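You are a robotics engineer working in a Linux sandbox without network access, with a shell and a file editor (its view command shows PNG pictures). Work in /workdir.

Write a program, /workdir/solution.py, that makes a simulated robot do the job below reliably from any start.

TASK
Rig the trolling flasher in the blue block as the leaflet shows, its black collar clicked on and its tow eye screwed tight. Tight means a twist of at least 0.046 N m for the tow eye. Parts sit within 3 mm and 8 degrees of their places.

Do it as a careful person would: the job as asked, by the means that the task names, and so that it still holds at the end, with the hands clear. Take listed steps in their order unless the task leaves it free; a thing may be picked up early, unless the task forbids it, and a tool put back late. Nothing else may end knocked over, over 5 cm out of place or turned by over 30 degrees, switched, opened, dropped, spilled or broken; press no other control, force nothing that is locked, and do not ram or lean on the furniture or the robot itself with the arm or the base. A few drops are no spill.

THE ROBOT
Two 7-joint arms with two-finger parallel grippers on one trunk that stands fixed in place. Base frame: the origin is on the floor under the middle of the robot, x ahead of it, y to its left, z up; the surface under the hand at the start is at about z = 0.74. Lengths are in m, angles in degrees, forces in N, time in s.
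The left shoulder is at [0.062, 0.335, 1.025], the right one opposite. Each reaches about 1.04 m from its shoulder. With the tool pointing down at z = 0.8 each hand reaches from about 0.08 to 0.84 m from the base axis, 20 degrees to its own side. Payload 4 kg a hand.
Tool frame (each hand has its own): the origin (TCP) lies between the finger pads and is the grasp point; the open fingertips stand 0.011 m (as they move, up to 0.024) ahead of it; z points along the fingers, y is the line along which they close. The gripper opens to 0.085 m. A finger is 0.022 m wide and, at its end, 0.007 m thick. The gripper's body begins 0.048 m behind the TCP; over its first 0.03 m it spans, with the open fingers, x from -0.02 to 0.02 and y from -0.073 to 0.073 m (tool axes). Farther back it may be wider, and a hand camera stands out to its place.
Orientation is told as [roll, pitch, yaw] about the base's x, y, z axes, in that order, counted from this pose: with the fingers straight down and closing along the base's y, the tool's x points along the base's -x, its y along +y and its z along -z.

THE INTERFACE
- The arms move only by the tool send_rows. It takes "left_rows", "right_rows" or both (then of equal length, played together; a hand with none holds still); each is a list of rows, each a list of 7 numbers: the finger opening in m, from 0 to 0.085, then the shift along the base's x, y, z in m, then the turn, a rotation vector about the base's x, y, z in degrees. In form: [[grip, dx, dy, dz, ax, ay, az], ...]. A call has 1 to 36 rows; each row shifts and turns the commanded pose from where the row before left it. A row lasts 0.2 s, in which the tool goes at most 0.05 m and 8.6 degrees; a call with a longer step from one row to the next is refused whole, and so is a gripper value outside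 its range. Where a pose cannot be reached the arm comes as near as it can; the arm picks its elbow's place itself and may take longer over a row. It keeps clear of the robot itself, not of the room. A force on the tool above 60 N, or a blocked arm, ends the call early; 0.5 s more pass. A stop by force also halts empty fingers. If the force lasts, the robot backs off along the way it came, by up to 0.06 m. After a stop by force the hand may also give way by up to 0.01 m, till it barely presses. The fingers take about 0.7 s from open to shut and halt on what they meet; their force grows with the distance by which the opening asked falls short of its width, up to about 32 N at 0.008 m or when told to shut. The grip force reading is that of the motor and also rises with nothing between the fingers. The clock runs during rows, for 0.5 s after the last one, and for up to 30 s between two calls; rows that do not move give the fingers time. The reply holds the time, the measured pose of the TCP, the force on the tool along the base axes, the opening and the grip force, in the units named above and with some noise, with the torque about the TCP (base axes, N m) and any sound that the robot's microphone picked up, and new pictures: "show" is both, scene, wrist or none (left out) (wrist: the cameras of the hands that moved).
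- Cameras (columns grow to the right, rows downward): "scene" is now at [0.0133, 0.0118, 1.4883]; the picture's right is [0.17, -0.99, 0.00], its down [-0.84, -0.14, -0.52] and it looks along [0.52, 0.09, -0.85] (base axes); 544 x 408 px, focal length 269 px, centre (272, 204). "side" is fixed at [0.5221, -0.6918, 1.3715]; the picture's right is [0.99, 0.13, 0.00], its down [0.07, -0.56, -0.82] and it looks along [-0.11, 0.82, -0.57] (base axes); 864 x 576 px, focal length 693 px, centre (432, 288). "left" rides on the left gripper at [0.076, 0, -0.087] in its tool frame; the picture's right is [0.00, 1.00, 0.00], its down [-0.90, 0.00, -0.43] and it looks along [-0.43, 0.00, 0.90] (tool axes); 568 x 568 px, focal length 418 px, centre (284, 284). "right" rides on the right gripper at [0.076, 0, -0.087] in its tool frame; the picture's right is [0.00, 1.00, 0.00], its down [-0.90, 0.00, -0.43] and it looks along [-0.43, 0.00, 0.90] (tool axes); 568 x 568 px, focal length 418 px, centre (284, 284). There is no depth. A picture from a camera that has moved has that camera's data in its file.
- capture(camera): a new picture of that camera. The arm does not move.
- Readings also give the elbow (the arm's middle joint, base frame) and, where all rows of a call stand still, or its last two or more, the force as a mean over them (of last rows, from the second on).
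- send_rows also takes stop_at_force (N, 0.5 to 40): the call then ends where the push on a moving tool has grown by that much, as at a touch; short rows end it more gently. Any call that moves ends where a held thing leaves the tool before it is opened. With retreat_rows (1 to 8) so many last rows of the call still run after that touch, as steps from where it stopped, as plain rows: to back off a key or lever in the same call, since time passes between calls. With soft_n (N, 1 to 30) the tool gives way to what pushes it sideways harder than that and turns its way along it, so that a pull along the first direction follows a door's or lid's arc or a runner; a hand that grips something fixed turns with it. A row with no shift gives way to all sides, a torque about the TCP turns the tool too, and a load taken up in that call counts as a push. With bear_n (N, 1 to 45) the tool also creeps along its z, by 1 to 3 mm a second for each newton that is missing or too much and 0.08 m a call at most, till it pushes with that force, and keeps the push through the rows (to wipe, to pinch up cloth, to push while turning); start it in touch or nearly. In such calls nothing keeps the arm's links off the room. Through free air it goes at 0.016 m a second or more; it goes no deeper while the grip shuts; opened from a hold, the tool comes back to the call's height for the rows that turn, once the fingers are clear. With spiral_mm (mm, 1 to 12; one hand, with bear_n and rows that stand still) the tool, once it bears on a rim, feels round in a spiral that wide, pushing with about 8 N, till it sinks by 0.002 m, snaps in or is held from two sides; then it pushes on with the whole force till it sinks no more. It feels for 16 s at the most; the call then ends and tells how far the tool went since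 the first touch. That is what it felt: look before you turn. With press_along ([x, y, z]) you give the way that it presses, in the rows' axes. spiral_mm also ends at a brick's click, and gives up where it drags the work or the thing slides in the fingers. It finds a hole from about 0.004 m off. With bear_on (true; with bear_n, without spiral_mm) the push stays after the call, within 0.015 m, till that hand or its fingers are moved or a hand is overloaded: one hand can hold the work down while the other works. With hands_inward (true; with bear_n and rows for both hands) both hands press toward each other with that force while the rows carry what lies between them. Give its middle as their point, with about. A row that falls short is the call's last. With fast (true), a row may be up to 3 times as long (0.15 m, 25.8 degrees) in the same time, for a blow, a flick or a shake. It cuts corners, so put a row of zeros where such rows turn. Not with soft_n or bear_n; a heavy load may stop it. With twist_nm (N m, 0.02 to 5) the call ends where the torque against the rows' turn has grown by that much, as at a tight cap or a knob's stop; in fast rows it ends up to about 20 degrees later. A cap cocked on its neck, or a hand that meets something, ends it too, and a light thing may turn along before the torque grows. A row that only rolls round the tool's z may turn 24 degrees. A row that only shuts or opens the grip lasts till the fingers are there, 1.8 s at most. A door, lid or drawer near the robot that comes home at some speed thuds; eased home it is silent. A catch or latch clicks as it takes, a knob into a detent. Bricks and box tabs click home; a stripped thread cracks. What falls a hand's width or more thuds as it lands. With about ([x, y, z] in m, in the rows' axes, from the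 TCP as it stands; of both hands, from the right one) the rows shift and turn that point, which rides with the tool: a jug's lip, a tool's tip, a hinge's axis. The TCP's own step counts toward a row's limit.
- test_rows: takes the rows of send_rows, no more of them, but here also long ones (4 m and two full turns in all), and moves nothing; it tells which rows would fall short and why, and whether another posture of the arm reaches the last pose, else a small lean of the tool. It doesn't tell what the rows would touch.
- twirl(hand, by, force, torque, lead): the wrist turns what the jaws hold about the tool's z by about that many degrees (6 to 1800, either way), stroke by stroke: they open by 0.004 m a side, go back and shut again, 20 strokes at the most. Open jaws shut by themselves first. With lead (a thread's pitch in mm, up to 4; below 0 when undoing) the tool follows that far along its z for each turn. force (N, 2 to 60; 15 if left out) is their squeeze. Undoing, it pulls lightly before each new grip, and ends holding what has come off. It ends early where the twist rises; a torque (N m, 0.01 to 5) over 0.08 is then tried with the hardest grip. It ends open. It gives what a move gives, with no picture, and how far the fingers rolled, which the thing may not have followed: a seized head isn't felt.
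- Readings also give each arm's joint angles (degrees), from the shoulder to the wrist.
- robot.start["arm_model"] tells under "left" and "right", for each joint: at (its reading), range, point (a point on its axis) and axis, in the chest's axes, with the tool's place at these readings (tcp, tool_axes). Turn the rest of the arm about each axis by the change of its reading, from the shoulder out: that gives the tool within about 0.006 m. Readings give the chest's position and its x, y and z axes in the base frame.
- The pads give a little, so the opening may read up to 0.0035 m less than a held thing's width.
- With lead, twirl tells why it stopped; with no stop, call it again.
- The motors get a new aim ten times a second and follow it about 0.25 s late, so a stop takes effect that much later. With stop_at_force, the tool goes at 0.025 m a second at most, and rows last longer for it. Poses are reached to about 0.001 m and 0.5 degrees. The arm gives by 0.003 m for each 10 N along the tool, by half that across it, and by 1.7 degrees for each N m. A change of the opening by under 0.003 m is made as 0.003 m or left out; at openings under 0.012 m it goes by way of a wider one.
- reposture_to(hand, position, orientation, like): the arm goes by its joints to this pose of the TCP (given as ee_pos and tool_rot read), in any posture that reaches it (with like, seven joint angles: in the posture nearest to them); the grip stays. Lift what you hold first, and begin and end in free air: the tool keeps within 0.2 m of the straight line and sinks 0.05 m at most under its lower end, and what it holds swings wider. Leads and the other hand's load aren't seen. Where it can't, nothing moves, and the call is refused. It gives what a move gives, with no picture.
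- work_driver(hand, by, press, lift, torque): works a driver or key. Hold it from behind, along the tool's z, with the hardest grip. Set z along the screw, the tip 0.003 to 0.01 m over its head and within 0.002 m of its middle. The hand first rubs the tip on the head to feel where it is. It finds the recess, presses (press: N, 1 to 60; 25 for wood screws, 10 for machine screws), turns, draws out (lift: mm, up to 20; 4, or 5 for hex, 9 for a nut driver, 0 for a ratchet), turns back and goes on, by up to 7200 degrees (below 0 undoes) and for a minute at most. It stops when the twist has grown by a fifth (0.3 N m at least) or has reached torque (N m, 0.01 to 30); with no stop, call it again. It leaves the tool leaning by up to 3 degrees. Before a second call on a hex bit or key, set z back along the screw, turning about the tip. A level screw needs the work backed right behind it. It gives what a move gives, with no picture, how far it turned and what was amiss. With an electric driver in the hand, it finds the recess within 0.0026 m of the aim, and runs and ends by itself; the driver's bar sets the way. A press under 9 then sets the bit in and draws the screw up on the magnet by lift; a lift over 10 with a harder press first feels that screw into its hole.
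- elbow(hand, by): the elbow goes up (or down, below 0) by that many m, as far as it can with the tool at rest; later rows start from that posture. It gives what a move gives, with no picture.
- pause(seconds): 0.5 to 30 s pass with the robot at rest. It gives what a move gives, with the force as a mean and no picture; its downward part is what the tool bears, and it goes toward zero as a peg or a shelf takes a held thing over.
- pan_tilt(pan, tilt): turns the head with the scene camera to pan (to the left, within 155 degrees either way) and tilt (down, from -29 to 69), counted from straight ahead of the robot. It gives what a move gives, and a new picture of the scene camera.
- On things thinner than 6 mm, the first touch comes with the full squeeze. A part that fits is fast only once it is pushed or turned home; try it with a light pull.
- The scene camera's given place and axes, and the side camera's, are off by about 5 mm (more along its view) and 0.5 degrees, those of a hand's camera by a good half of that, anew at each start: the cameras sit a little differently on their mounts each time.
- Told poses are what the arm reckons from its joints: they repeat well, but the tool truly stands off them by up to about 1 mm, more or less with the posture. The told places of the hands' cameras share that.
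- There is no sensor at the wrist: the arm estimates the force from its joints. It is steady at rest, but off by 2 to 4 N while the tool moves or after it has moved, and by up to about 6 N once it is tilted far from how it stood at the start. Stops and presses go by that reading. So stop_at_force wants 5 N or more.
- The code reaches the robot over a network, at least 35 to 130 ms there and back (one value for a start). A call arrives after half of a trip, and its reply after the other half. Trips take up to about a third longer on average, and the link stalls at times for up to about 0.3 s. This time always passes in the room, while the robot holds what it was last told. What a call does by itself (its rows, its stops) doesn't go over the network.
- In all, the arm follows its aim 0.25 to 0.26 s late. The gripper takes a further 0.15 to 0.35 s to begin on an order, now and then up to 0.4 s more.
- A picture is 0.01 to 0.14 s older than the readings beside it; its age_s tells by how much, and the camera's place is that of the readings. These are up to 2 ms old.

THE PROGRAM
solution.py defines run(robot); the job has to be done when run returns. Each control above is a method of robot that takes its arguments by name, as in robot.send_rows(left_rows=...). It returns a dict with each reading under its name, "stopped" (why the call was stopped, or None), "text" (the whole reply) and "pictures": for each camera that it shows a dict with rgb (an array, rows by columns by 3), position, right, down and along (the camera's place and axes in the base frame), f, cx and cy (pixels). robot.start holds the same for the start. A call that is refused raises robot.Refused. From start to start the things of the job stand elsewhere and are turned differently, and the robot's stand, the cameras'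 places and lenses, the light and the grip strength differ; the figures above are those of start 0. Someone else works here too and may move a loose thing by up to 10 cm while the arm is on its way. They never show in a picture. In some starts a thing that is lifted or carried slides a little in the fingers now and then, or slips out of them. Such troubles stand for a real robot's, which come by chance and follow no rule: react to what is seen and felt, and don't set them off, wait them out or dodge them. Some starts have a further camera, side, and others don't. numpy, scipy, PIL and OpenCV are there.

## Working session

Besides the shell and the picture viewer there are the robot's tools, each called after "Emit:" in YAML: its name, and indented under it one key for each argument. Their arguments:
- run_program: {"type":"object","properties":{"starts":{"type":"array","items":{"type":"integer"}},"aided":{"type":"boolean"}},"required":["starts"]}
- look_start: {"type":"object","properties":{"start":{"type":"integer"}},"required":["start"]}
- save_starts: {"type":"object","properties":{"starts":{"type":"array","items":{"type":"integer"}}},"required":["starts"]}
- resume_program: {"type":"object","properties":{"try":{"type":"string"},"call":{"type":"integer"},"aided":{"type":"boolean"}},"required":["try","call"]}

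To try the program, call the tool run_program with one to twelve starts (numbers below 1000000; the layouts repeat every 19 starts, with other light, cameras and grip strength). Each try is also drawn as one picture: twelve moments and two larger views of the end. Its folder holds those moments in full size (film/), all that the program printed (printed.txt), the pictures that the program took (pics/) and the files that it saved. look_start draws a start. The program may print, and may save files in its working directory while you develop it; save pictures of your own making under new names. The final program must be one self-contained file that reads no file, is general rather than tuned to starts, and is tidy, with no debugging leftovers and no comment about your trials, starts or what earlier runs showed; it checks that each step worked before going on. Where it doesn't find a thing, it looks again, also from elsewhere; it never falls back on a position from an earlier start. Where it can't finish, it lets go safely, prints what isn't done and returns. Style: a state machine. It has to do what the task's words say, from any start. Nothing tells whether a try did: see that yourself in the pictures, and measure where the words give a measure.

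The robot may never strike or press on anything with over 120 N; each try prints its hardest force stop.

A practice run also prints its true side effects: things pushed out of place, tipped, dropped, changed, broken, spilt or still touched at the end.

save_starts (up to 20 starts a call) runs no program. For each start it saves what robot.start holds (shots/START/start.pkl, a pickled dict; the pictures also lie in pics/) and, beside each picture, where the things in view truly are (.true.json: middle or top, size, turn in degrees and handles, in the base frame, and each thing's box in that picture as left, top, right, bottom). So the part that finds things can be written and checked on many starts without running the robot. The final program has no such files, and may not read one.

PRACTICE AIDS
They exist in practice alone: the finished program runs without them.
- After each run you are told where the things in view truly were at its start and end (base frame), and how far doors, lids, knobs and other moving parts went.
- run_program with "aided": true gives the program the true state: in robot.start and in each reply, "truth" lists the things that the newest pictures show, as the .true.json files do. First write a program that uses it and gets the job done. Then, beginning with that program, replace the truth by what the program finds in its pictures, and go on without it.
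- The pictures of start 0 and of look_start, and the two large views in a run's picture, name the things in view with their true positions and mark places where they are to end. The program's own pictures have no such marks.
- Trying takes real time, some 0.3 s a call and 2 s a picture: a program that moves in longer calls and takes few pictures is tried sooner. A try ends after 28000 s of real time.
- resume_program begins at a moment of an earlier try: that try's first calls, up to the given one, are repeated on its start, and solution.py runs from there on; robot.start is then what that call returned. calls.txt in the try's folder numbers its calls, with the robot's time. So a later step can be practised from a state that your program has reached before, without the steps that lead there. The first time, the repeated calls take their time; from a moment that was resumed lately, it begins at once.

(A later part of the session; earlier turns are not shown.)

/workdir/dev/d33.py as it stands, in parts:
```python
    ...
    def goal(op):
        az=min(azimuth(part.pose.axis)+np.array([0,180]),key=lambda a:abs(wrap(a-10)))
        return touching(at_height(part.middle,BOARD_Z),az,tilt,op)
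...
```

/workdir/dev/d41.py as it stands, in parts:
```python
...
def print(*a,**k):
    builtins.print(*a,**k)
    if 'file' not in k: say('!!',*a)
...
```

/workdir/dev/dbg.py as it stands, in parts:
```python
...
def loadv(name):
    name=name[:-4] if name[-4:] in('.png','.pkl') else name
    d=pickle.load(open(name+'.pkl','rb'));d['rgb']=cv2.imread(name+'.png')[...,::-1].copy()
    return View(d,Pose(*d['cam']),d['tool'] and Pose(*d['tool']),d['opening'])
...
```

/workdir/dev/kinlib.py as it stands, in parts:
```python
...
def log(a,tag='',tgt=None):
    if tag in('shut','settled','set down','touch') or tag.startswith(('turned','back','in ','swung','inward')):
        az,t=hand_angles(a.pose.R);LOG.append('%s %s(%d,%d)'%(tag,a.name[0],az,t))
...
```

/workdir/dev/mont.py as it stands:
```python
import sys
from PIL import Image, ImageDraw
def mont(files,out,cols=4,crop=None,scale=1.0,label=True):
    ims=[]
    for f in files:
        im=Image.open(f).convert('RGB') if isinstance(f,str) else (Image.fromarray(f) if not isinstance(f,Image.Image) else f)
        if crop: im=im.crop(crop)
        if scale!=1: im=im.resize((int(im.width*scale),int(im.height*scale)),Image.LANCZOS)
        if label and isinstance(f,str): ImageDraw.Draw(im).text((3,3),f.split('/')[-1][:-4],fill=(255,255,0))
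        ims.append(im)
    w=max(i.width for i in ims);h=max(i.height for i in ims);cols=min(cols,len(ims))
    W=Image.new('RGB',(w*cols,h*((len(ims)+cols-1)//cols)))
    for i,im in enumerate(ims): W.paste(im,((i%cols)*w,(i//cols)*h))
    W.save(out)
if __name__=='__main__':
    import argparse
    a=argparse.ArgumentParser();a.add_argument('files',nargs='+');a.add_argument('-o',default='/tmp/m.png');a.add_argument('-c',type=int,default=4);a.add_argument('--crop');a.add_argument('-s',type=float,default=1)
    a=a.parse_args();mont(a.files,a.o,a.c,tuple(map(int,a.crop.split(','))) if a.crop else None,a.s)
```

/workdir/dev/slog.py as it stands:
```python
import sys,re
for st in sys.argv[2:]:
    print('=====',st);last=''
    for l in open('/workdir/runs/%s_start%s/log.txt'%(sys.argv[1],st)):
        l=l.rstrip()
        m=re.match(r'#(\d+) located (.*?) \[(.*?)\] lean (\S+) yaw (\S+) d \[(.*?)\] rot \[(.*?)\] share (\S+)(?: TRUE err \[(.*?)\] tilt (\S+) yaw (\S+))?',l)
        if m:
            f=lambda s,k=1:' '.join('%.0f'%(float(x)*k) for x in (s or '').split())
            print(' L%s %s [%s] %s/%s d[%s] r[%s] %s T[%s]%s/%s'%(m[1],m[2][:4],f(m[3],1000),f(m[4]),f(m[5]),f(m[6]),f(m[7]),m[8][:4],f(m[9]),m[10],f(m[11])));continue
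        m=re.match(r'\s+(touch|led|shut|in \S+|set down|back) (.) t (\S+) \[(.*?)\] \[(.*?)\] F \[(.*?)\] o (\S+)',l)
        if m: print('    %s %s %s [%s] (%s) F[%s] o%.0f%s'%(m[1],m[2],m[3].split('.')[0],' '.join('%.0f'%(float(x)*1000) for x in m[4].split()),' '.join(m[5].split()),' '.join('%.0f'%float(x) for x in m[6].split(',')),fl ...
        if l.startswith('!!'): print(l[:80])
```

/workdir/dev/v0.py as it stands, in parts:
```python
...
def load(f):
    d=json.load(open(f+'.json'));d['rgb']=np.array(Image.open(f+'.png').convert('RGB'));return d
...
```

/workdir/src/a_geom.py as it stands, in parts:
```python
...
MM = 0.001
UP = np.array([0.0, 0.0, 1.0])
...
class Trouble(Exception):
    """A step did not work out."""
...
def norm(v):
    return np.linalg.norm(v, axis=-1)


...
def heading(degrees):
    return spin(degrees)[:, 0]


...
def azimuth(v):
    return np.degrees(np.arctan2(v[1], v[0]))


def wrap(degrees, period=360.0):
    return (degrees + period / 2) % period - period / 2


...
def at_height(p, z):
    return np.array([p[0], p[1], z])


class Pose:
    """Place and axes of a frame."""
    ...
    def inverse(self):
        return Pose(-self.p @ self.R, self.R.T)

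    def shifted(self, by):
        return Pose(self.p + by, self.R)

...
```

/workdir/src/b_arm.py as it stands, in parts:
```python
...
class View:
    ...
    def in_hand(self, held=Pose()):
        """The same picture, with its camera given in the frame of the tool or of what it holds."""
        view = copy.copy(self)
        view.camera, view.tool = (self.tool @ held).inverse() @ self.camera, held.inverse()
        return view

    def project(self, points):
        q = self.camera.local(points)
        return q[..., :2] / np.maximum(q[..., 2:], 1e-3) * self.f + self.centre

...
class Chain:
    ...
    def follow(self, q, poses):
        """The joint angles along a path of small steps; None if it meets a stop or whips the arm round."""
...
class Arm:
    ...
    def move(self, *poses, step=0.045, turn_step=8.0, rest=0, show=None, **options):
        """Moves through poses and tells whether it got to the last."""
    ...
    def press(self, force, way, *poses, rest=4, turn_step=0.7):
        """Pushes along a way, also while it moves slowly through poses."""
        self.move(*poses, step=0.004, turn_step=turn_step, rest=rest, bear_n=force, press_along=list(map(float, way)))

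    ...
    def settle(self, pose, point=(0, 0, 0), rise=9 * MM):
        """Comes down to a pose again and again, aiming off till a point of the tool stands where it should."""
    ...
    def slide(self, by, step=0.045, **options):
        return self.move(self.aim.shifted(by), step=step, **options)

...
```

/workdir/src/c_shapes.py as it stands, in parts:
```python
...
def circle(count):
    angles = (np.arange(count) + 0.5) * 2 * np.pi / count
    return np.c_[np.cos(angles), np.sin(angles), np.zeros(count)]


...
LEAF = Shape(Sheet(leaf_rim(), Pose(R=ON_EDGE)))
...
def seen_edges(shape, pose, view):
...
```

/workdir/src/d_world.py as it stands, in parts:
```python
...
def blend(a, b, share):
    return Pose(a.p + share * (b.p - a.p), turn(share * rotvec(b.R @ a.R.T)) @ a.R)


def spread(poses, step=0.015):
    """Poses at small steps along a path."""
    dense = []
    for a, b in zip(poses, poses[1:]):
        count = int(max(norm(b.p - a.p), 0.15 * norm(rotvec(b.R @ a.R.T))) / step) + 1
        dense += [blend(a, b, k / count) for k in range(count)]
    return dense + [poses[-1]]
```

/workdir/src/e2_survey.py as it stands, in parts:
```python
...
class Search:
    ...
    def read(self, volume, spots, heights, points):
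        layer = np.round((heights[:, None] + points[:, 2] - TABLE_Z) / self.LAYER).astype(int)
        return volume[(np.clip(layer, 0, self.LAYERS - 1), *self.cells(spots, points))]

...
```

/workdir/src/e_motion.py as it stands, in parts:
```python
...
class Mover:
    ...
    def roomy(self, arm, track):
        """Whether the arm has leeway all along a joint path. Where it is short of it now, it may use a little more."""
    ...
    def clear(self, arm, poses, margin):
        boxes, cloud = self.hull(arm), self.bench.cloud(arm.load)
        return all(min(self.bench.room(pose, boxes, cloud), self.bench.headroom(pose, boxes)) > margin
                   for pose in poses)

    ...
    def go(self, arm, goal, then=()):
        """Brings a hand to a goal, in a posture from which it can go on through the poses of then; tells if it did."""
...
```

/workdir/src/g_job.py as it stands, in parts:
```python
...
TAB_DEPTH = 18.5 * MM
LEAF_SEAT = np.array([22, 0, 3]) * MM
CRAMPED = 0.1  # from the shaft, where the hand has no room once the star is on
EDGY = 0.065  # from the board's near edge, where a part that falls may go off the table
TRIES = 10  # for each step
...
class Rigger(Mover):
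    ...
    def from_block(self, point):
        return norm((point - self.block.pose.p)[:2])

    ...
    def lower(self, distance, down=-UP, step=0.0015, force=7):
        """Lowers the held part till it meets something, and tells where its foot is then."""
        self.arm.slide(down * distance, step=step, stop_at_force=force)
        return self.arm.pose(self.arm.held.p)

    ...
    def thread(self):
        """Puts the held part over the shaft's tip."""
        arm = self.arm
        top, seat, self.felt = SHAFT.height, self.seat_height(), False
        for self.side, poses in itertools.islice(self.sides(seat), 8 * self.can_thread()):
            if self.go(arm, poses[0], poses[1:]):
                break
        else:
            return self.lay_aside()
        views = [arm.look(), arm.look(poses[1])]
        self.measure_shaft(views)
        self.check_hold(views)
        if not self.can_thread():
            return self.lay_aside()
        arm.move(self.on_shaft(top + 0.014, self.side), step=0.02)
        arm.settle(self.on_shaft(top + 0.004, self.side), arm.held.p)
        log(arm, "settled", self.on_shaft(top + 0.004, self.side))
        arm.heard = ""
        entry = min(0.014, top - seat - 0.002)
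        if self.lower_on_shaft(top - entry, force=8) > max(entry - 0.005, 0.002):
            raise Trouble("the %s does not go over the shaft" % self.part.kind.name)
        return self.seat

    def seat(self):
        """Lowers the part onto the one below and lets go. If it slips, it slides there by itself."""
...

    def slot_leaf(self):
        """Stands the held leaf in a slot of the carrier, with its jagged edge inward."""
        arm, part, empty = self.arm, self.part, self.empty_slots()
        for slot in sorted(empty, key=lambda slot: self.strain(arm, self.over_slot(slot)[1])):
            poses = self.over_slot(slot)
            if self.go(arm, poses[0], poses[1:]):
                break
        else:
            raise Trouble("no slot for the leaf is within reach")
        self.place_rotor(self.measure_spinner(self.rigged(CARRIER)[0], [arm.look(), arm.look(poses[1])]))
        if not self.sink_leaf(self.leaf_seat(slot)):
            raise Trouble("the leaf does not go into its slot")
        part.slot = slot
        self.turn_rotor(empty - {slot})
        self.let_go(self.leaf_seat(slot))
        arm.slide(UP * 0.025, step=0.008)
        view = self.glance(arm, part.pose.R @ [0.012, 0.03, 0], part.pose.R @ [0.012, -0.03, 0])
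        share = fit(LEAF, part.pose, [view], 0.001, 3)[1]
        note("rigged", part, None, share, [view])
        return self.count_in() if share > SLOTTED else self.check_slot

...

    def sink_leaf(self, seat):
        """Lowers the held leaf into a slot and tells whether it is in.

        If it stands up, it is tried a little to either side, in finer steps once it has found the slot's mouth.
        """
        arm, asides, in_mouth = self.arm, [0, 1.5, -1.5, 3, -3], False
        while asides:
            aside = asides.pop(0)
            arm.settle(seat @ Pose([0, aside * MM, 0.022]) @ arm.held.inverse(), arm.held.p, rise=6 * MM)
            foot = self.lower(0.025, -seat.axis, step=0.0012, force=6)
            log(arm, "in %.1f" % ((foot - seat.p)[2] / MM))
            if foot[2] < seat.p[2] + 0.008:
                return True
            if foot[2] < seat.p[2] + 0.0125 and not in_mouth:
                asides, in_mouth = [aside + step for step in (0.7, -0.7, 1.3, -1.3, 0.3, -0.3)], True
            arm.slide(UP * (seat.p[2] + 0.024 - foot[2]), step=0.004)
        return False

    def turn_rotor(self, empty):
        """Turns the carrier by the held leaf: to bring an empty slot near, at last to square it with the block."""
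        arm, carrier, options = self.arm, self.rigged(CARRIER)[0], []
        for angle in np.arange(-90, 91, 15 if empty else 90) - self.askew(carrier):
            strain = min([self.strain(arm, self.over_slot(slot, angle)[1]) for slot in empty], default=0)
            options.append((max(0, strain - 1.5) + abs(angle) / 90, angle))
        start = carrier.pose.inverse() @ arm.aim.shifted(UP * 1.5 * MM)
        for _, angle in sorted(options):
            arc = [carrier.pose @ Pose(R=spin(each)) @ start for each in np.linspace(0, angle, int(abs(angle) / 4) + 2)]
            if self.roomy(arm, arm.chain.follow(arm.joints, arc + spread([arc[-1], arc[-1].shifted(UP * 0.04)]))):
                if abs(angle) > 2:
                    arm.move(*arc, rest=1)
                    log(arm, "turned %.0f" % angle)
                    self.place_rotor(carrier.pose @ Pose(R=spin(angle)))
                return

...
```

```bash
cd /workdir; python3 dev/slog.py 045 221 225 | grep -A12 "shut r [2-9]" | cut -c1-120 | head -50; ls runs/045_start220 | grep -i held | head -20; ls runs/045_start223 | grep -i held; cat dev/show.py; cat dev/dbg.py | head -80; for d in runs/03[3-9]* runs/040*; do grep -h " in [0-9-]" $d/log.txt 2>/dev/null | grep "o[23][0-9]" | awk '{printf "%s ", $2}'; [ -f $d/log.txt ] && echo -n "|"; done
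```

```text
    shut r 85 [512 -261 851] (0 -8) F[-0 1 0] o1
!! DROP leaf [-0.006  0.189  0.041] t 93.7
!! Step 1: dropped on purpose.
 L041 leaf [641 -69 756] 108/168 d[52 -1 -7] r[-41 1 -169] 0.58 T[]None/
    shut r 185 [608 -70 780] (0 16) F[-0 -1 1] o1
    set down r 201 [506 206 792] (101 34) F[1 -0 2] o1
 L042 leaf [507 247 758] 90/-166 d[9 2 -15] r[-20 88 2] 0.89 T[]None/
 L043 leaf [507 246 758] 90/-166 d[0 -0 -0] r[0 0 0] 0.90 T[]None/
    touch l 252 [514 217 778] (-41 0) F[-1 0 0] o50
    led l 258 [515 217 778] (5 0) F[-0 -1 2] o50
    led l 262 [515 218 779] (48 0) F[1 1 4] o50
 L064 leaf [453 230 759] 90/-166 d[-0 -1 -1] r[0 -0 -1] 0.79 T[]None/
    touch l 360 [460 202 779] (-41 0) F[-2 1 0] o50
--
    shut r 778 [428 449 770] (96 43) F[2 2 1] o30
    in 0.1 r 804 [510 -274 814] (-90 -28) F[2 1 1] o30
 L133 leaf [511 -259 834] 0/-180 d[1 2 0] r[-1 1 0] 0.74 T[]None/
    shut r 831 [511 -258 851] (-180 -8) F[0 -2 2] o1
!! EXPERIMENT leaf RECOVERED t 834.5
    in -0.1 r 853 [512 -259 851] (0 -8) F[1 -1 1] o1
!! Not done: shaft, keel weight, green bead, star bush, disc star, collar, red b
===== 225
 L021 leaf [461 -361 834] 0/1 d[1 0 0] r[0 0 0] 0.75 T[]None/
    shut r 96 [463 -361 851] (1 -8) F[2 0 1] o1
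!! DROP leaf [-0.022  0.013  0.067] t 100.7
!! Step 1: dropped on purpose.
 L041 leaf [528 -345 771] 96/179 d[0 0 2] r[-0 -0 -1] 0.68 T[]None/
    shut r 199 [533 -345 786] (2 -20) F[2 -0 1] o1
    set down r 209 [374 -374 790] (-7 -14) F[3 -2 3] o1
 L042 leaf [374 -373 760] 90/-125 d[4 0 -14] r[-85 32 -22] 0.89 T[]None/
 L043 leaf [373 -373 760] 90/-125 d[-0 -0 0] r[-0 -0 -1] 0.87 T[]None/
    touch r 264 [344 -353 785] (-30 -12) F[-0 -0 0] o0
    led r 269 [364 -391 784] (-30 -12) F[0 5 10] o0
 L045 leaf [393 -411 762] 90/-124 d[-0 2 4] r[0 -0 1] 0.82 T[]None/
    touch r 303 [369 -394 779] (-180 0) F[1 0 2] o50
    led r 310 [368 -394 780] (-125 0) F[0 0 3] o50
--
    shut r 559 [367 -443 769] (76 -5) F[2 2 2] o30
    in 5.6 r 581 [461 -378 808] (91 69) F[4 -1 0] o30
 L091 leaf [459 -360 834] 1/1 d[-2 0 0] r[-0 -1 -0] 0.74 T[]None/
    shut r 610 [460 -360 852] (1 -7) F[1 1 1] o1
!! EXPERIMENT leaf RECOVERED t 613.0
    in 0.1 r 626 [460 -360 852] (1 -7) F[1 -1 1] o1
!! Not done: shaft, keel weight, green bead, star bush, disc star, collar, red b
v022a_held_leaf.fit
v022a_held_leaf.pkl
v022a_held_leaf.png
v114a_held_leaf.fit
v114a_held_leaf.pkl
v114a_held_leaf.png
v022a_held_leaf.fit
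v022a_held_leaf.pkl
v022a_held_leaf.png
v043a_held_leaf.fit
v043a_held_leaf.pkl
v043a_held_leaf.png
"""show.py RUN glob... : overlays of noted fits"""
exec(open('/workdir/dev/env.py').read())
import argparse
a=argparse.ArgumentParser();a.add_argument('run');a.add_argument('pats',nargs='+');a.add_argument('-c',type=int,default=6);a.add_argument('-s',type=int,default=300);a.add_argument('-f',action='store_true');a.add_argument('-z',type=float,default=1)
a.add_argument('-n',type=int,default=99);a=a.parse_args();r,_,st=a.run.partition(':');ds=[d for x in (st.split(',') if st else ['*']) for d in sorted(glob.glob('/workdir/runs/%s_start%s'%(r.zfill(3),x)))]
fs=[f for d in ds for f in sorted({f for p in a.pats for f in glob.glob(d+'/v*%s*.fit'%p)})[:a.n]];ims=[]
for f in fs:
    n,p,R,_=pickle.load(open(f,'rb'));v=loadv(f[:-4]);P=Pose(p,R)
    if '_held_' in f: v=v.in_hand()
    sh=Shape(Rod(150,222.5)) if n=='rod' else KINDS[n].shape
    if a.f:
        im=v.rgb.copy()
        for u in seen_edges(sh,P,v)[1]: cv2.circle(im,tuple(np.round(u*16).astype(int)),10,(0,255,255),-1,cv2.LINE_AA,4)
        im=cv2.resize(im,(a.s,a.s),interpolation=cv2.INTER_AREA)
    else:
        if n=='rod': sh.middle=UP*.21;sh.radius=.02
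        im=overlay(v,sh,P,s=a.s,half=int(a.z*(min(260,sh.radius*v.f/v.camera.local(P(sh.middle))[2]*1.25)+8)))
    cv2.putText(im,f.split('_start')[1].split('/')[0]+' '+os.path.basename(f)[1:-4],(2,12),0,.42,(255,255,0),1,cv2.LINE_AA);ims.append(im)
mont(ims,'/tmp/m.png',a.c)


# ---- development helpers
import pickle, os, io
np.set_printoptions(precision=4,suppress=True,linewidth=160)
def say(*a):
    print(*a,file=open('log.txt','a'))
def keep(view,name):
    cv2.imwrite(name+'.png',view.rgb[...,::-1])
    pickle.dump(dict(f=view.f,cx=view.centre[0]+.5,cy=view.centre[1]+.5,cam=(view.camera.p,view.camera.R),tool=None if view.tool is None else (view.tool.p,view.tool.R),opening=view.opening),open(name+'.pkl','wb'))
def loadv(name):
    name=name[:-4] if name[-4:] in('.png','.pkl') else name
    d=pickle.load(open(name+'.pkl','rb'));d['rgb']=cv2.imread(name+'.png')[...,::-1].copy()
    return View(d,Pose(*d['cam']),d['tool'] and Pose(*d['tool']),d['opening'])
_n=[0]
def note(tag,thing,prior,share,views):
    _n[0]+=1
    if thing is None:
        say('#%03d'%_n[0],tag,'NOTHING')
        for i,v in enumerate(views): keep(v,'v%03d%s_%s_nothing'%(_n[0],'abcdefghijklmnopqrstuvwxyz'[i],tag))
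        return
    k=thing.kind;h=UP*k.hold
    d='' if prior is None else 'd %s rot %s'%(np.round((thing.pose(h)-prior(h))/MM,1),np.round(np.degrees(rotvec(thing.pose.R@prior.R.T)),1))
    say('#%03d'%_n[0],tag,k.name,np.round(thing.pose(h),4),'lean %.1f yaw %.1f'%(lean(thing.pose.axis),thing.pose.yaw),d,'share %.3f'%share,truth_of(tag,thing))
    for i,v in enumerate(views):
        name='v%03d%s_%s_%s'%(_n[0],'abcdefghijklmnopqrstuvwxyz'[i],tag.replace(' ',''),k.name.replace(' ',''))
        keep(v,name);pickle.dump((k.name,thing.pose.p,thing.pose.R,None if prior is None else (prior.p,prior.R)),open(name+'.fit','wb'))
_T={}
_NAMES={'green rig bead':'green bead','red rig bead':'red bead','rotor leaf':'leaf','flasher shaft':'shaft','star collar':'collar'}
def truth_of(tag,thing):
    try:
        pose=_T['arm'].pose@thing.pose if tag in('held','slid') else thing.pose
        name='shaft' if thing.kind.name=='rod' else thing.kind.name
        m=pose(KINDS[name].shape.middle)
        c=[t for t in _T.get('truth') or [] if _NAMES.get(t['name'],t['name'])==name and 'centre' in t]
        if not c or tag=='survey': return ''
        t=min(c,key=lambda t:norm(m-t['centre']))
        return 'TRUE err %s tilt %s yaw %s'%(np.round((m-t['centre'])/MM,1),t.get('tilt'),t.get('yaw'))
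    except Exception as e: return repr(e)
def log(a,tag='',tgt=None):
    r=a.reply;n=a.name;_T['arm']=a
    say('   ',tag,n[0],'t',r['t'],np.round(a.pose.p,4),np.round(hand_angles(a.pose.R)).astype(int),'F',r[n+'_force'],'o',r[n+'_opening'],'' if tgt is None else np.round((a.pose.p-tgt.p)*1000,1),(r.get('stopped') or '')[:40],extra(r))
def extra(r):
    return ' | '.join(l for l in r.get('text','').splitlines() if not l.startswith(('t:','left_','right_','chest','head pan','stopped','hardest')) and 'joints allow' not in l)[:200]
class Counted:
    def __init__(s,robot,n=0): s._r=robot;s.n=n;s.start=robot.start;s.Refused=robot.Refused
    def __getattr__(s,k):
        f=getattr(s._r,k)
        def g(**kw):
            try: r=f(**kw)
            except s.Refused as e:
                say('    [REFUSED %s]'%k,str(e)[:300],{a:np.round(b,2).tolist() if isinstance(b,list) else b for a,b in kw.items() if 'rows' not in a});raise
            s.n+=1
            if r.get('pictures') and r.get('truth'):
                _T['truth']=r['truth'];pickle.dump((s.n,r.get('t'),r['truth']),open('truth.log','ab'))
            if k in('send_rows','reposture_to','elbow','twirl'):
                pickle.dump((s.n,k,kw,{a:b for a,b in r.items() if a not in('pictures','truth')}),open('moves.log','ab'))
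                if r['stopped'] and 'as much as was asked' not in r['stopped']: say('    [STOP %d]'%s.n,r['stopped'][:200],r['left_elbow'],r['right_elbow'])
                if 'heard' in r['text']: say('    [%d t=%s]'%(s.n,r['t']),[l for l in r['text'].splitlines() if 'heard' in l])
            return r
        return g
_SHAPES=lambda:{**{k:v for k,v in globals().items() if isinstance(v,Shape)},**{'stand%d'%i:v for i,v in enumerate(STANDS.values())}}
class _P(pickle.Pickler):
    def persistent_id(s,o):
        if isinstance(o,Counted): return ('robot',)
        if isinstance(o,Kind) and o.name in KINDS: return ('kind',o.name)
        if isinstance(o,Shape):
            for k,v in _SHAPES().items():
                if v is o: return ('s',k)
        if isinstance(o,type) and globals().get(o.__name__) is o: return ('g',o.__name__)
def checkpoint(job,state):
    if state is None: return
    job._state=state.__name__;job._n=_n[0]
    for a in job.arms: a.reply={k:v for k,v in a.reply.items() if k not in('pictures','truth','arm_model')}
    _P(open('ck_%04d.st'%job.robot.n,'wb')).dump(job)
    say('== ck',job.robot.n,state.__name__,len(job.rig),job.part and job.part.kind.name,'t',max(a.reply['t'] for a in job.arms))
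    if len(job.rig)>=UNTIL: raise SystemExit
def load_state(path,robot):
    class U(pickle.Unpickler):
        def persistent_load(s,i): return robot if i[0]=='robot' else KINDS[i[1]] if i[0]=='kind' else _SHAPES()[i[1]] if i[0]=='s' else globals().get(i[1],Rigger)
|||||||||||||||||
```

```bash
cd /workdir; mkdir -p /tmp/h; python3 - <<'EOF'
exec(open('/workdir/dev/env.py').read())
ims=[]
for f in sorted(glob.glob('/workdir/runs/04[05]_start*/v*_held_leaf.fit')):
    n,p,R,_=pickle.load(open(f,'rb'));v=loadv(f[:-4]);P=Pose(p,R)
    if v.opening<.01: continue
    v=v.in_hand() if norm(v.camera.p)>.3 else v
    im=v.rgb.copy()
    for u in seen_edges(LEAF,P,v)[1]: cv2.circle(im,tuple(np.round(u*16).astype(int)),14,(0,255,255),-1,cv2.LINE_AA,4)
    cv2.circle(im,tuple(np.round(v.project(P.p)).astype(int)),4,(255,0,0),1)
    cv2.putText(im,f.split('_start')[1][:10],(2,14),0,.5,(255,255,0),1,cv2.LINE_AA);ims.append(im)
    print(f[-36:],np.round(P.p*1000,1),np.round(P.axis,2))
mont(ims,'/tmp/m.png',4,scale=.85)
EOF
grep -h "  in " runs/03[3-9]*/log.txt runs/04[05]*/log.txt | grep "o 0.0[23]" | awk '{printf "%s ", $2}'
```

```text
uns/040_start213/v088a_held_leaf.fit [-29.6   0.1  29.7] [ 0.93 -0.   -0.38]
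uns/040_start214/v113a_held_leaf.fit [33.   0.1 29.4] [-0.93 -0.   -0.37]
uns/040_start216/v107a_held_leaf.fit [-29.9  -0.1  29.8] [ 0.93 -0.01 -0.37]
uns/040_start217/v108a_held_leaf.fit [-34.4  -0.9  14.3] [1.   0.02 0.01]
uns/040_start219/v090a_held_leaf.fit [-29.6  -0.1  28.3] [ 0.93  0.   -0.37]
uns/045_start220/v114a_held_leaf.fit [25.9  0.3 36.5] [-0.84 -0.01 -0.55]
uns/045_start221/v132a_held_leaf.fit [11.7  0.2 50.1] [-0.46 -0.01 -0.89]
uns/045_start223/v043a_held_leaf.fit [-39.2  -0.2  21.2] [ 0.99  0.   -0.11]
uns/045_start225/v090a_held_leaf.fit [-30.2  -0.8  29.4] [ 0.93  0.01 -0.36]
3.9 8.0 9.2 17.5 9.1 -1.7 10.2 10.2 15.6 15.4 -3.4 14.2 -2.6 16.3 1.1 17.0 16.7 16.7 -2.2 0.1 17.2 17.3 9.3 9.7 17.2 16.9 -2.0 5.6 
```

View /tmp/m.png

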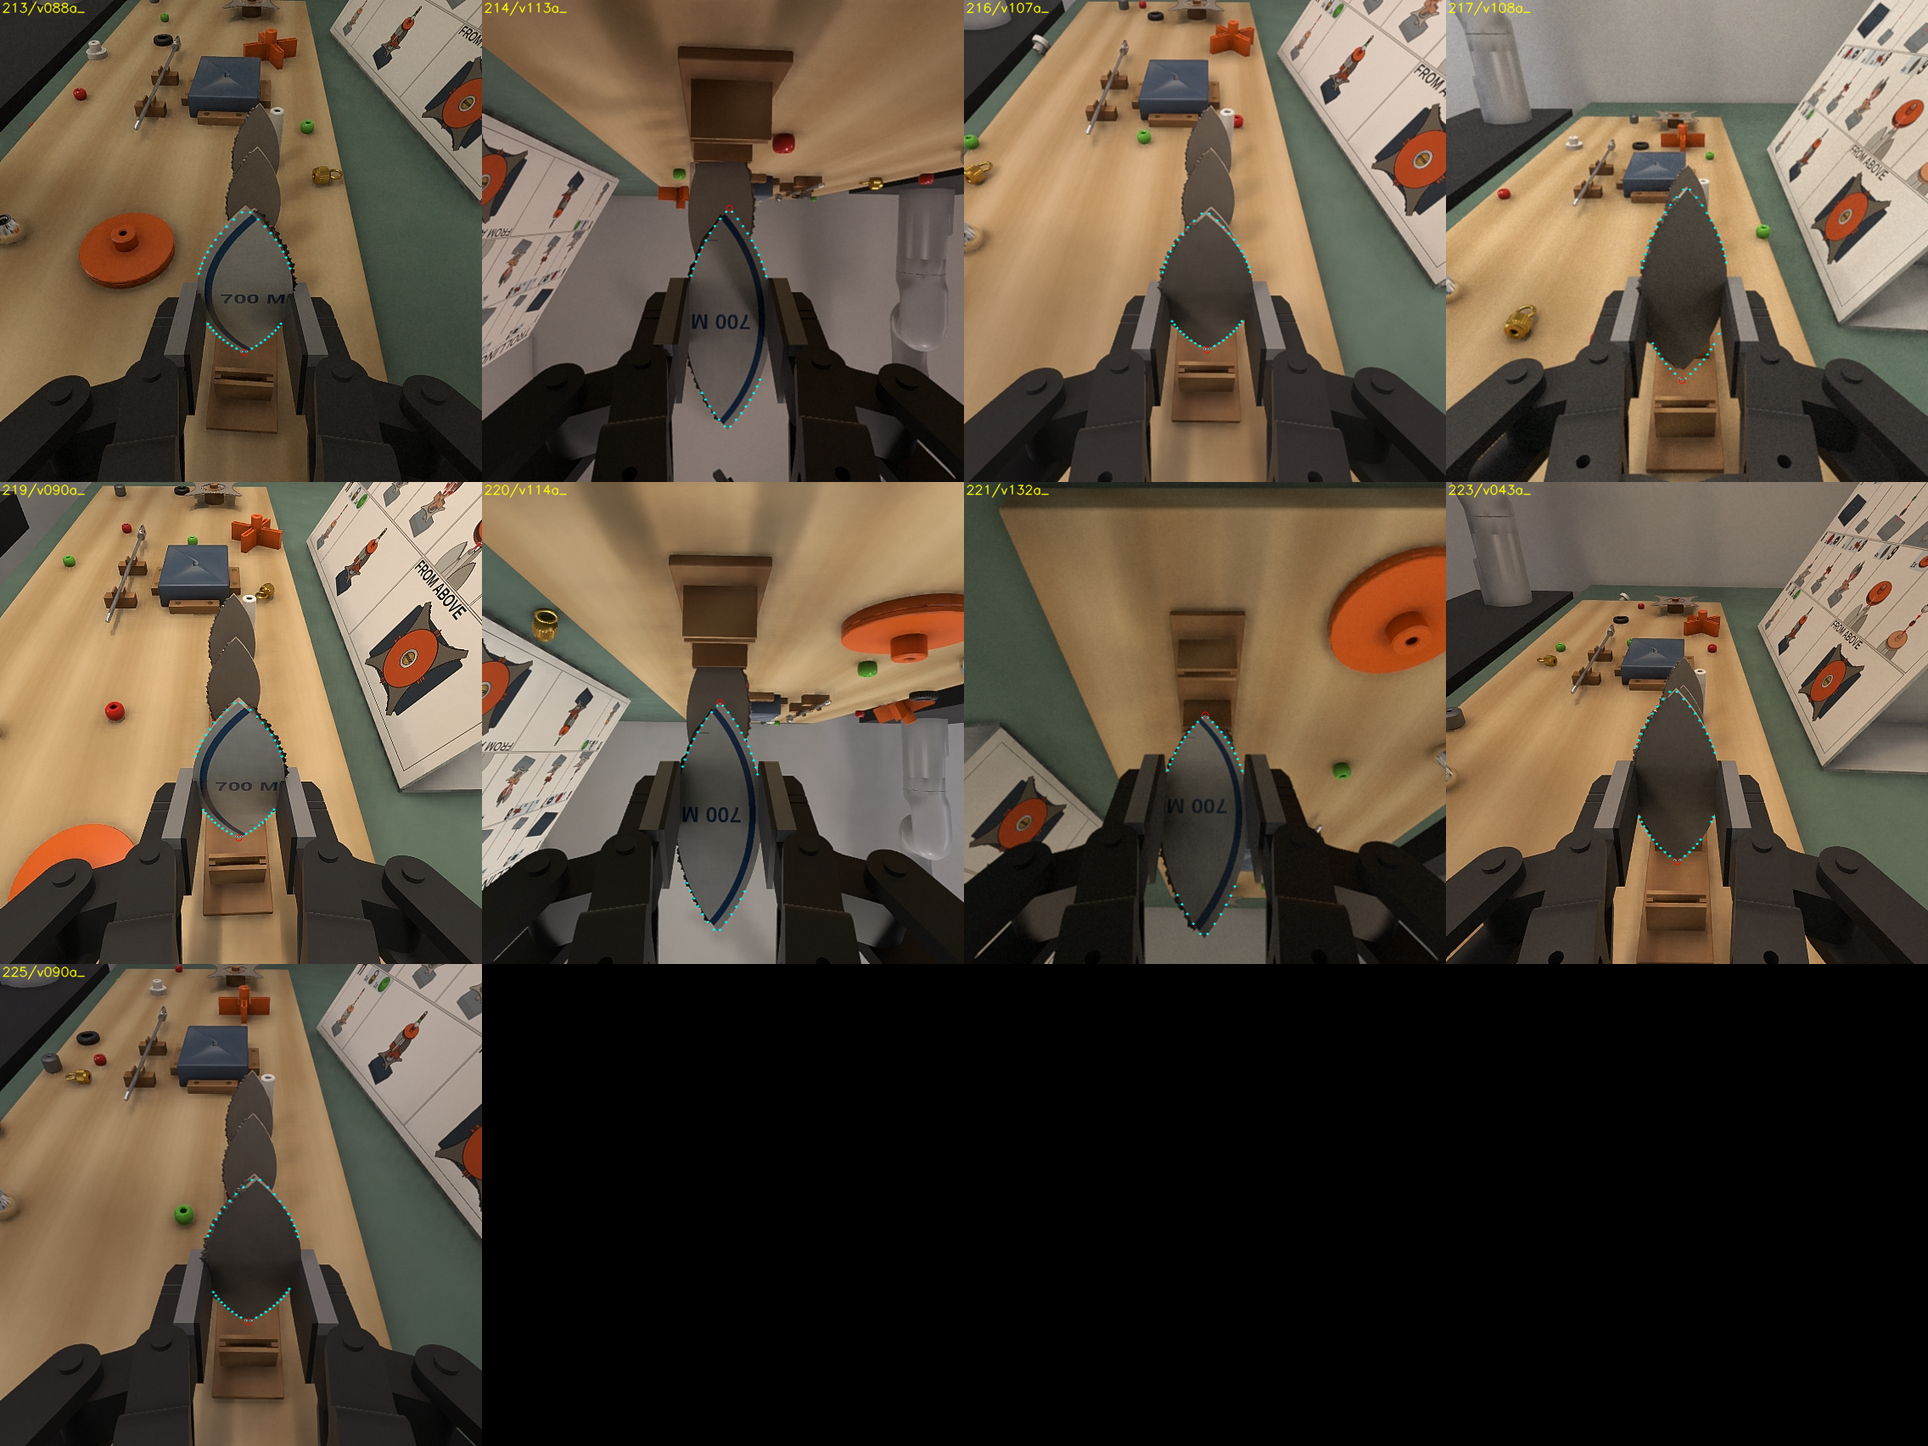

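```bash
cd /workdir; python3 - <<'EOF'
import sys
sys.path.insert(0,'/workdir/dev'); from sub import sub
s=open('src/g_job.py').read()
a=s.index('    def sink_leaf(self, seat):');b=s.index('    def turn_rotor(')
s=s[:a]+'''    def sink_leaf(self, seat):
        """Lowers the held leaf into a slot, with a push if it sticks part way, and tells whether it is in.

        If it stands up on the slot's jaws, or goes down too far and so beside them, it is tried to either side.
        """
        arm, jaws = self.arm, RACK_JAWS if self.arm.width > 0.01 else -1
        for aside in (0, 1.1, -1.1, 2.2, -2.2, 3.3, -3.3, 4.4, -4.4, 0):
            arm.settle(seat @ Pose([0, aside * MM, 0.022]) @ arm.held.inverse(), arm.held.p, rise=6 * MM)
            height = self.lower(0.026, -seat.axis, step=0.0012, force=6)[2] - seat.p[2]
            log(arm, "in %.1f" % (height / MM))
            if height > RACK_JAWS - 4 * MM:
                jaws = min(height, 20 * jaws)
            elif height > 6 * MM:
                arm.press(10, -seat.axis)
                log(arm, "pushed in %.1f" % ((arm.pose(arm.held.p)[2] - seat.p[2]) / MM))
                return True
            elif height > jaws - RACK_JAWS - MM:
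                return True
            arm.slide(UP * (0.024 - height), step=0.004)
        return False

'''+s[b:]
open('src/g_job.py','w').write(s)
sub('g_job.py','''        arm, jaws = self.arm, RACK_JAWS if self.arm.width > 0.01 else -1
''','''        arm, jaws, by_faces = self.arm, SLOT_DEPTH, self.arm.width < 0.01
''')
sub('g_job.py','''            if height > RACK_JAWS - 4 * MM:
                jaws = min(height, 20 * jaws)
''','''            if height > SLOT_DEPTH - 4 * MM:
                jaws = height
''')
sub('g_job.py','''            elif height > jaws - RACK_JAWS - MM:
''','''            elif by_faces or jaws - height < SLOT_DEPTH + 1.2 * MM:
''')
sub('g_job.py','''LEAF_SEAT = np.array([22, 0, 3]) * MM
''','''LEAF_SEAT = np.array([22, 0, 3]) * MM
SLOT_DEPTH = 17 * MM  # for a leaf; beside the rack's slot it goes 2 mm deeper
''')
sub('g_job.py','''            if self.go(arm, poses[0], poses[1:]):
                break
        else:
            raise Trouble("no slot for the leaf is within reach")
''','''            if self.carry_low(arm, poses[0], poses[1:]) or self.go(arm, poses[0], poses[1:]):
                break
        else:
            raise Trouble("no slot for the leaf is within reach")
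''')
sub('g_job.py','''    def slot_leaf(self):
''','''    def carry_low(self, arm, goal, then):
        """Brings a leaf to the rig low over the middle of the board, where a fall does least harm; tells if it did."""
        start, foot = arm.aim, self.block.pose.p
        for rise, inward, share in itertools.product((0, 0.025), (0.06, 0.04), (0, 0.5, 1)):
            out = start.shifted(self.bench.board.R @ [-inward, 0, rise])
            side = azimuth(out.p - foot) + share * wrap(azimuth(goal.p - foot) - azimuth(out.p - foot))
            near = Pose(at_height(foot + 0.125 * heading(side), out.p[2]), goal.R)
            path = [out, near, Pose(at_height(blend(near, goal, 0.35).p, goal.p[2] + 0.005), goal.R), goal]
            if self.from_block(start.p) > 0.125 and self.clear(arm, spread([start, *path], 0.01)[1:], 0.007):
                if self.roomy(arm, arm.chain.follow(arm.joints, spread([start, *path, *then]))):
                    log(arm, "low %d %d %.1f" % (rise / MM, inward / MM, share))
                    return arm.move(*path, step=0.02)
        return False

    def slot_leaf(self):
''')
EOF
cat dev/replan.py; sed -n 1,200p dev/kinsim.py | cut -c1-200 | head -90; sed -n 178,216p src/b_arm.py
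```

```text
exec(open('/workdir/dev/kinlib.py').read())
# replay planning from a checkpoint: r.py run ck
def resume(run,ck):
    r=Sim(int(run.split('start')[1])%19);job,st=load_state('/workdir/runs/%s/%s'%(run,ck),r);r.job=job
    for a in job.arms:
        r.ch[a.name]=a.chain;r.q[a.name]=a.joints;r.p[a.name]=a.chain.forward(a.joints)[0];a.aim=r.p[a.name];r.o[a.name]=a.opening
    return job,st
_wipe=Rigger.wipe
def wipe(self,path,force):
    self.lastpath=path;LOG.append('<%s %d>'%('shove' if len(path)==2 and force==4 and self.arm.grip==0 else 'turn' if force==4 else 'drag',len(path)));_wipe(self,path,force)
Rigger.wipe=wipe
def survey(self):
    p=self.part
    if p not in self.bench.loose:
        d=self.lastpath[-1].p-self.lastpath[0].p;p.pose=self.bench.settled(p.shape,p.pose.shifted(d-.011*unit(d)));p.measured=False;self.bench.loose.append(p)
    return self.approach
Rigger.survey=survey
def play(job,state):
    b=job.bench;n0=len(job.rig);n=0;LOG.clear();part=job.part
    LOG.append('%s at %s az %d lean %d:'%(part.kind.name,b.board.local(part.middle).round(3),azimuth(part.pose.axis),lean(part.pose.axis)))
    t0=time.time();tr=0
    while len(job.rig)==n0 and n<90:
        try:
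            nm=state.__name__;t1=time.time();state=state();n+=1
            if nm=='slide_part': LOG.append('-> %s az %d (%.0fs)'%(b.board.local(part.middle)[:2].round(2),azimuth(part.pose.axis),time.time()-t1))
            elif time.time()-t1>6: LOG.append('[%s %.0fs]'%(nm,time.time()-t1))
            if nm=='set_down' and part.shape is LEAF: part.pose=b.settled(LEAF,part.pose@Pose(R=spin(90*(abs(part.pose.R[2,1])<.7))))
        except Trouble as e:
            LOG.append("\n   TROUBLE %s in %s"%(e,state.__name__));tr+=1;state=job.next_part
            if tr>1: break
    print('%.0fs'%(time.time()-t0),' '.join(LOG).replace('settled ','>'),'' if len(job.rig)>n0 else 'FAIL',flush=True)
if __name__=='__main__':
    job,st=resume(sys.argv[1],sys.argv[2]);play(job,job.approach)
exec(open('/workdir/dev/kinlib.py').read())
for N in map(int,sys.argv[1:]):
    t0=time.time();r,job=make(N)
    state=job.next_part;LOG.clear();n=0
    while state and n<160:
        try:
            if state==job.next_part and len(job.rig)<18: LOG.append('| '+ORDER[len(job.rig)][:7]+':')
            state=state();n+=1
        except Trouble as e:
            LOG.append('\n  TROUBLE %s in %s %s lean %.0f\n'%(e,state.__name__,job.part.middle.round(3),lean(job.part.pose.axis)))
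            if state==job.finish or len(job.rig)==0: break
            job.arm.load=None;job.leave(job.arm);job.part.pose=Pose(job.shaft.pose(UP*job.stack_height()),job.shaft.pose.R);job.part.slot=0;state=job.count_in()
    print(N,'%.0fs hops %d'%(time.time()-t0,r.hops),' '.join(LOG).replace('shut ','').replace('settled ','>'),flush=True)
            R = R @ turn(self.axes[i] * angle)
            t = points[i] - R @ self.points[i]
        return Pose(t, R) @ self.tool, points, axes

    def wrist(self, pose):
        """The wrist's place for a tool pose, from the shoulder."""
        return pose.p - 0.31 * pose.axis - self.shoulder

    def solve(self, q, pose, rounds, free=1.0):
        """The joint angles nearest to q that give a pose, or None."""
        for _ in range(rounds):
            tool, points, axes = self.forward(q)
            error = np.r_[pose.p - tool.p, 0.3 * rotvec(pose.R @ tool.R.T)]
            if norm(error) < 4e-4:
                return q
            J = np.vstack([np.cross(axes, tool.p - points).T, 0.3 * axes.T]) * free
            dq = np.degrees(J.T @ np.linalg.solve(J @ J.T + 2e-5 * np.eye(6), error))
            q = q + dq * min(1, 30 / abs(dq).max())
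        return None

    def within(self, q):
        """Whether the joints are off their stops, the wrist is bent the usual way and the upper arm is not far back."""
        return np.all((q > self.limits[:, 0] + 4) & (q < self.limits[:, 1] - 3)) and q[5] > 8 and q[1] > -20

    def postures(self, pose):
        """Joint angles for a pose, those with the elbow highest first."""
        wrist = self.wrist(pose)
        for swivel in (0, 20, -20, 45, -45) if 0.265 < norm(wrist) < 0.728 else ():
            seed = np.array([azimuth(wrist) * self.axes[0, 2] + 0.7 * swivel, 35, swivel, 100, 0, 50, 0])
            q = self.solve(seed, pose, 25, np.arange(7) != 2)
            if q is not None and wrap(q[5]) < 0:
                q = self.solve(q * [1, 1, 1, 1, 1, -1, 1] + [0, 0, 0, 0, 180, 0, 180], pose, 6)
            if q is not None and self.within(wrap(q)):
                yield wrap(q)

    def follow(self, q, poses):
        """The joint angles along a path of small steps; None if it meets a stop or whips the arm round."""
        track = []
        for pose in poses:
```

```bash
cd /workdir && ls src dev && wc -l src/*.py && nproc && free -g
```

```text
dev:
bak
bench0.st
bench1.st
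bench10.st
bench11.st
bench12.st
bench13.st
bench14.st
bench15.st
bench16.st
bench17.st
bench18.st
bench2.st
bench3.st
bench4.st
bench5.st
bench6.st
bench7.st
bench8.st
bench9.st
brief.py
collect.py
d20.py
d21.py
d23.py
d24.py
d25.py
d27.py
d32.py
d33.py
d34.py
d37.py
d38.py
d39.py
d40.py
d41.py
dbg.py
drawb.py
drive.py
drop43.st
drop44.st
drop46.st
drop48.st
drop49.st
drop51.st
drop53.st
drop56.st
e1.py
e2.py
e3.py
e4.py
e5.py
e6.py
e7.py
ends.py
env.py
head.py
kd.py
kin.py
kinchart.py
kinflat.py
kinhem.py
kinlib.py
kinsim.py
lib0.py
mont.py
mv.py
replan.py
seq.py
show.py
slog.py
strip.py
sub.py
tboard2.py
tcarry.py
tclose.py
teye.py
teye2.py
tflat.py
tgrasp.py
theld.py
theld_new.py
tlean.py
tmem.py
tmount.py
tops.py
tplumb.py
tplumb2.py
tr.py
tresurvey.py
tri.py
trotor.py
trotor2.py
trotor3.py
tstar.py
tsurvey.py
v0.py

src:
a_geom.py
b_arm.py
c_shapes.py
d_world.py
e2_survey.py
e_motion.py
f_grasp.py
fs_slide.py
g_job.py
   154 src/a_geom.py
   336 src/b_arm.py
   359 src/c_shapes.py
   213 src/d_world.py
   320 src/e2_survey.py
   173 src/e_motion.py
   140 src/f_grasp.py
   191 src/fs_slide.py
  1141 src/g_job.py
  3027 total
2
               total        used        free      shared  buff/cache   available
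Mem:               3           0           3           0           0           3
Swap:              0           0           0
```

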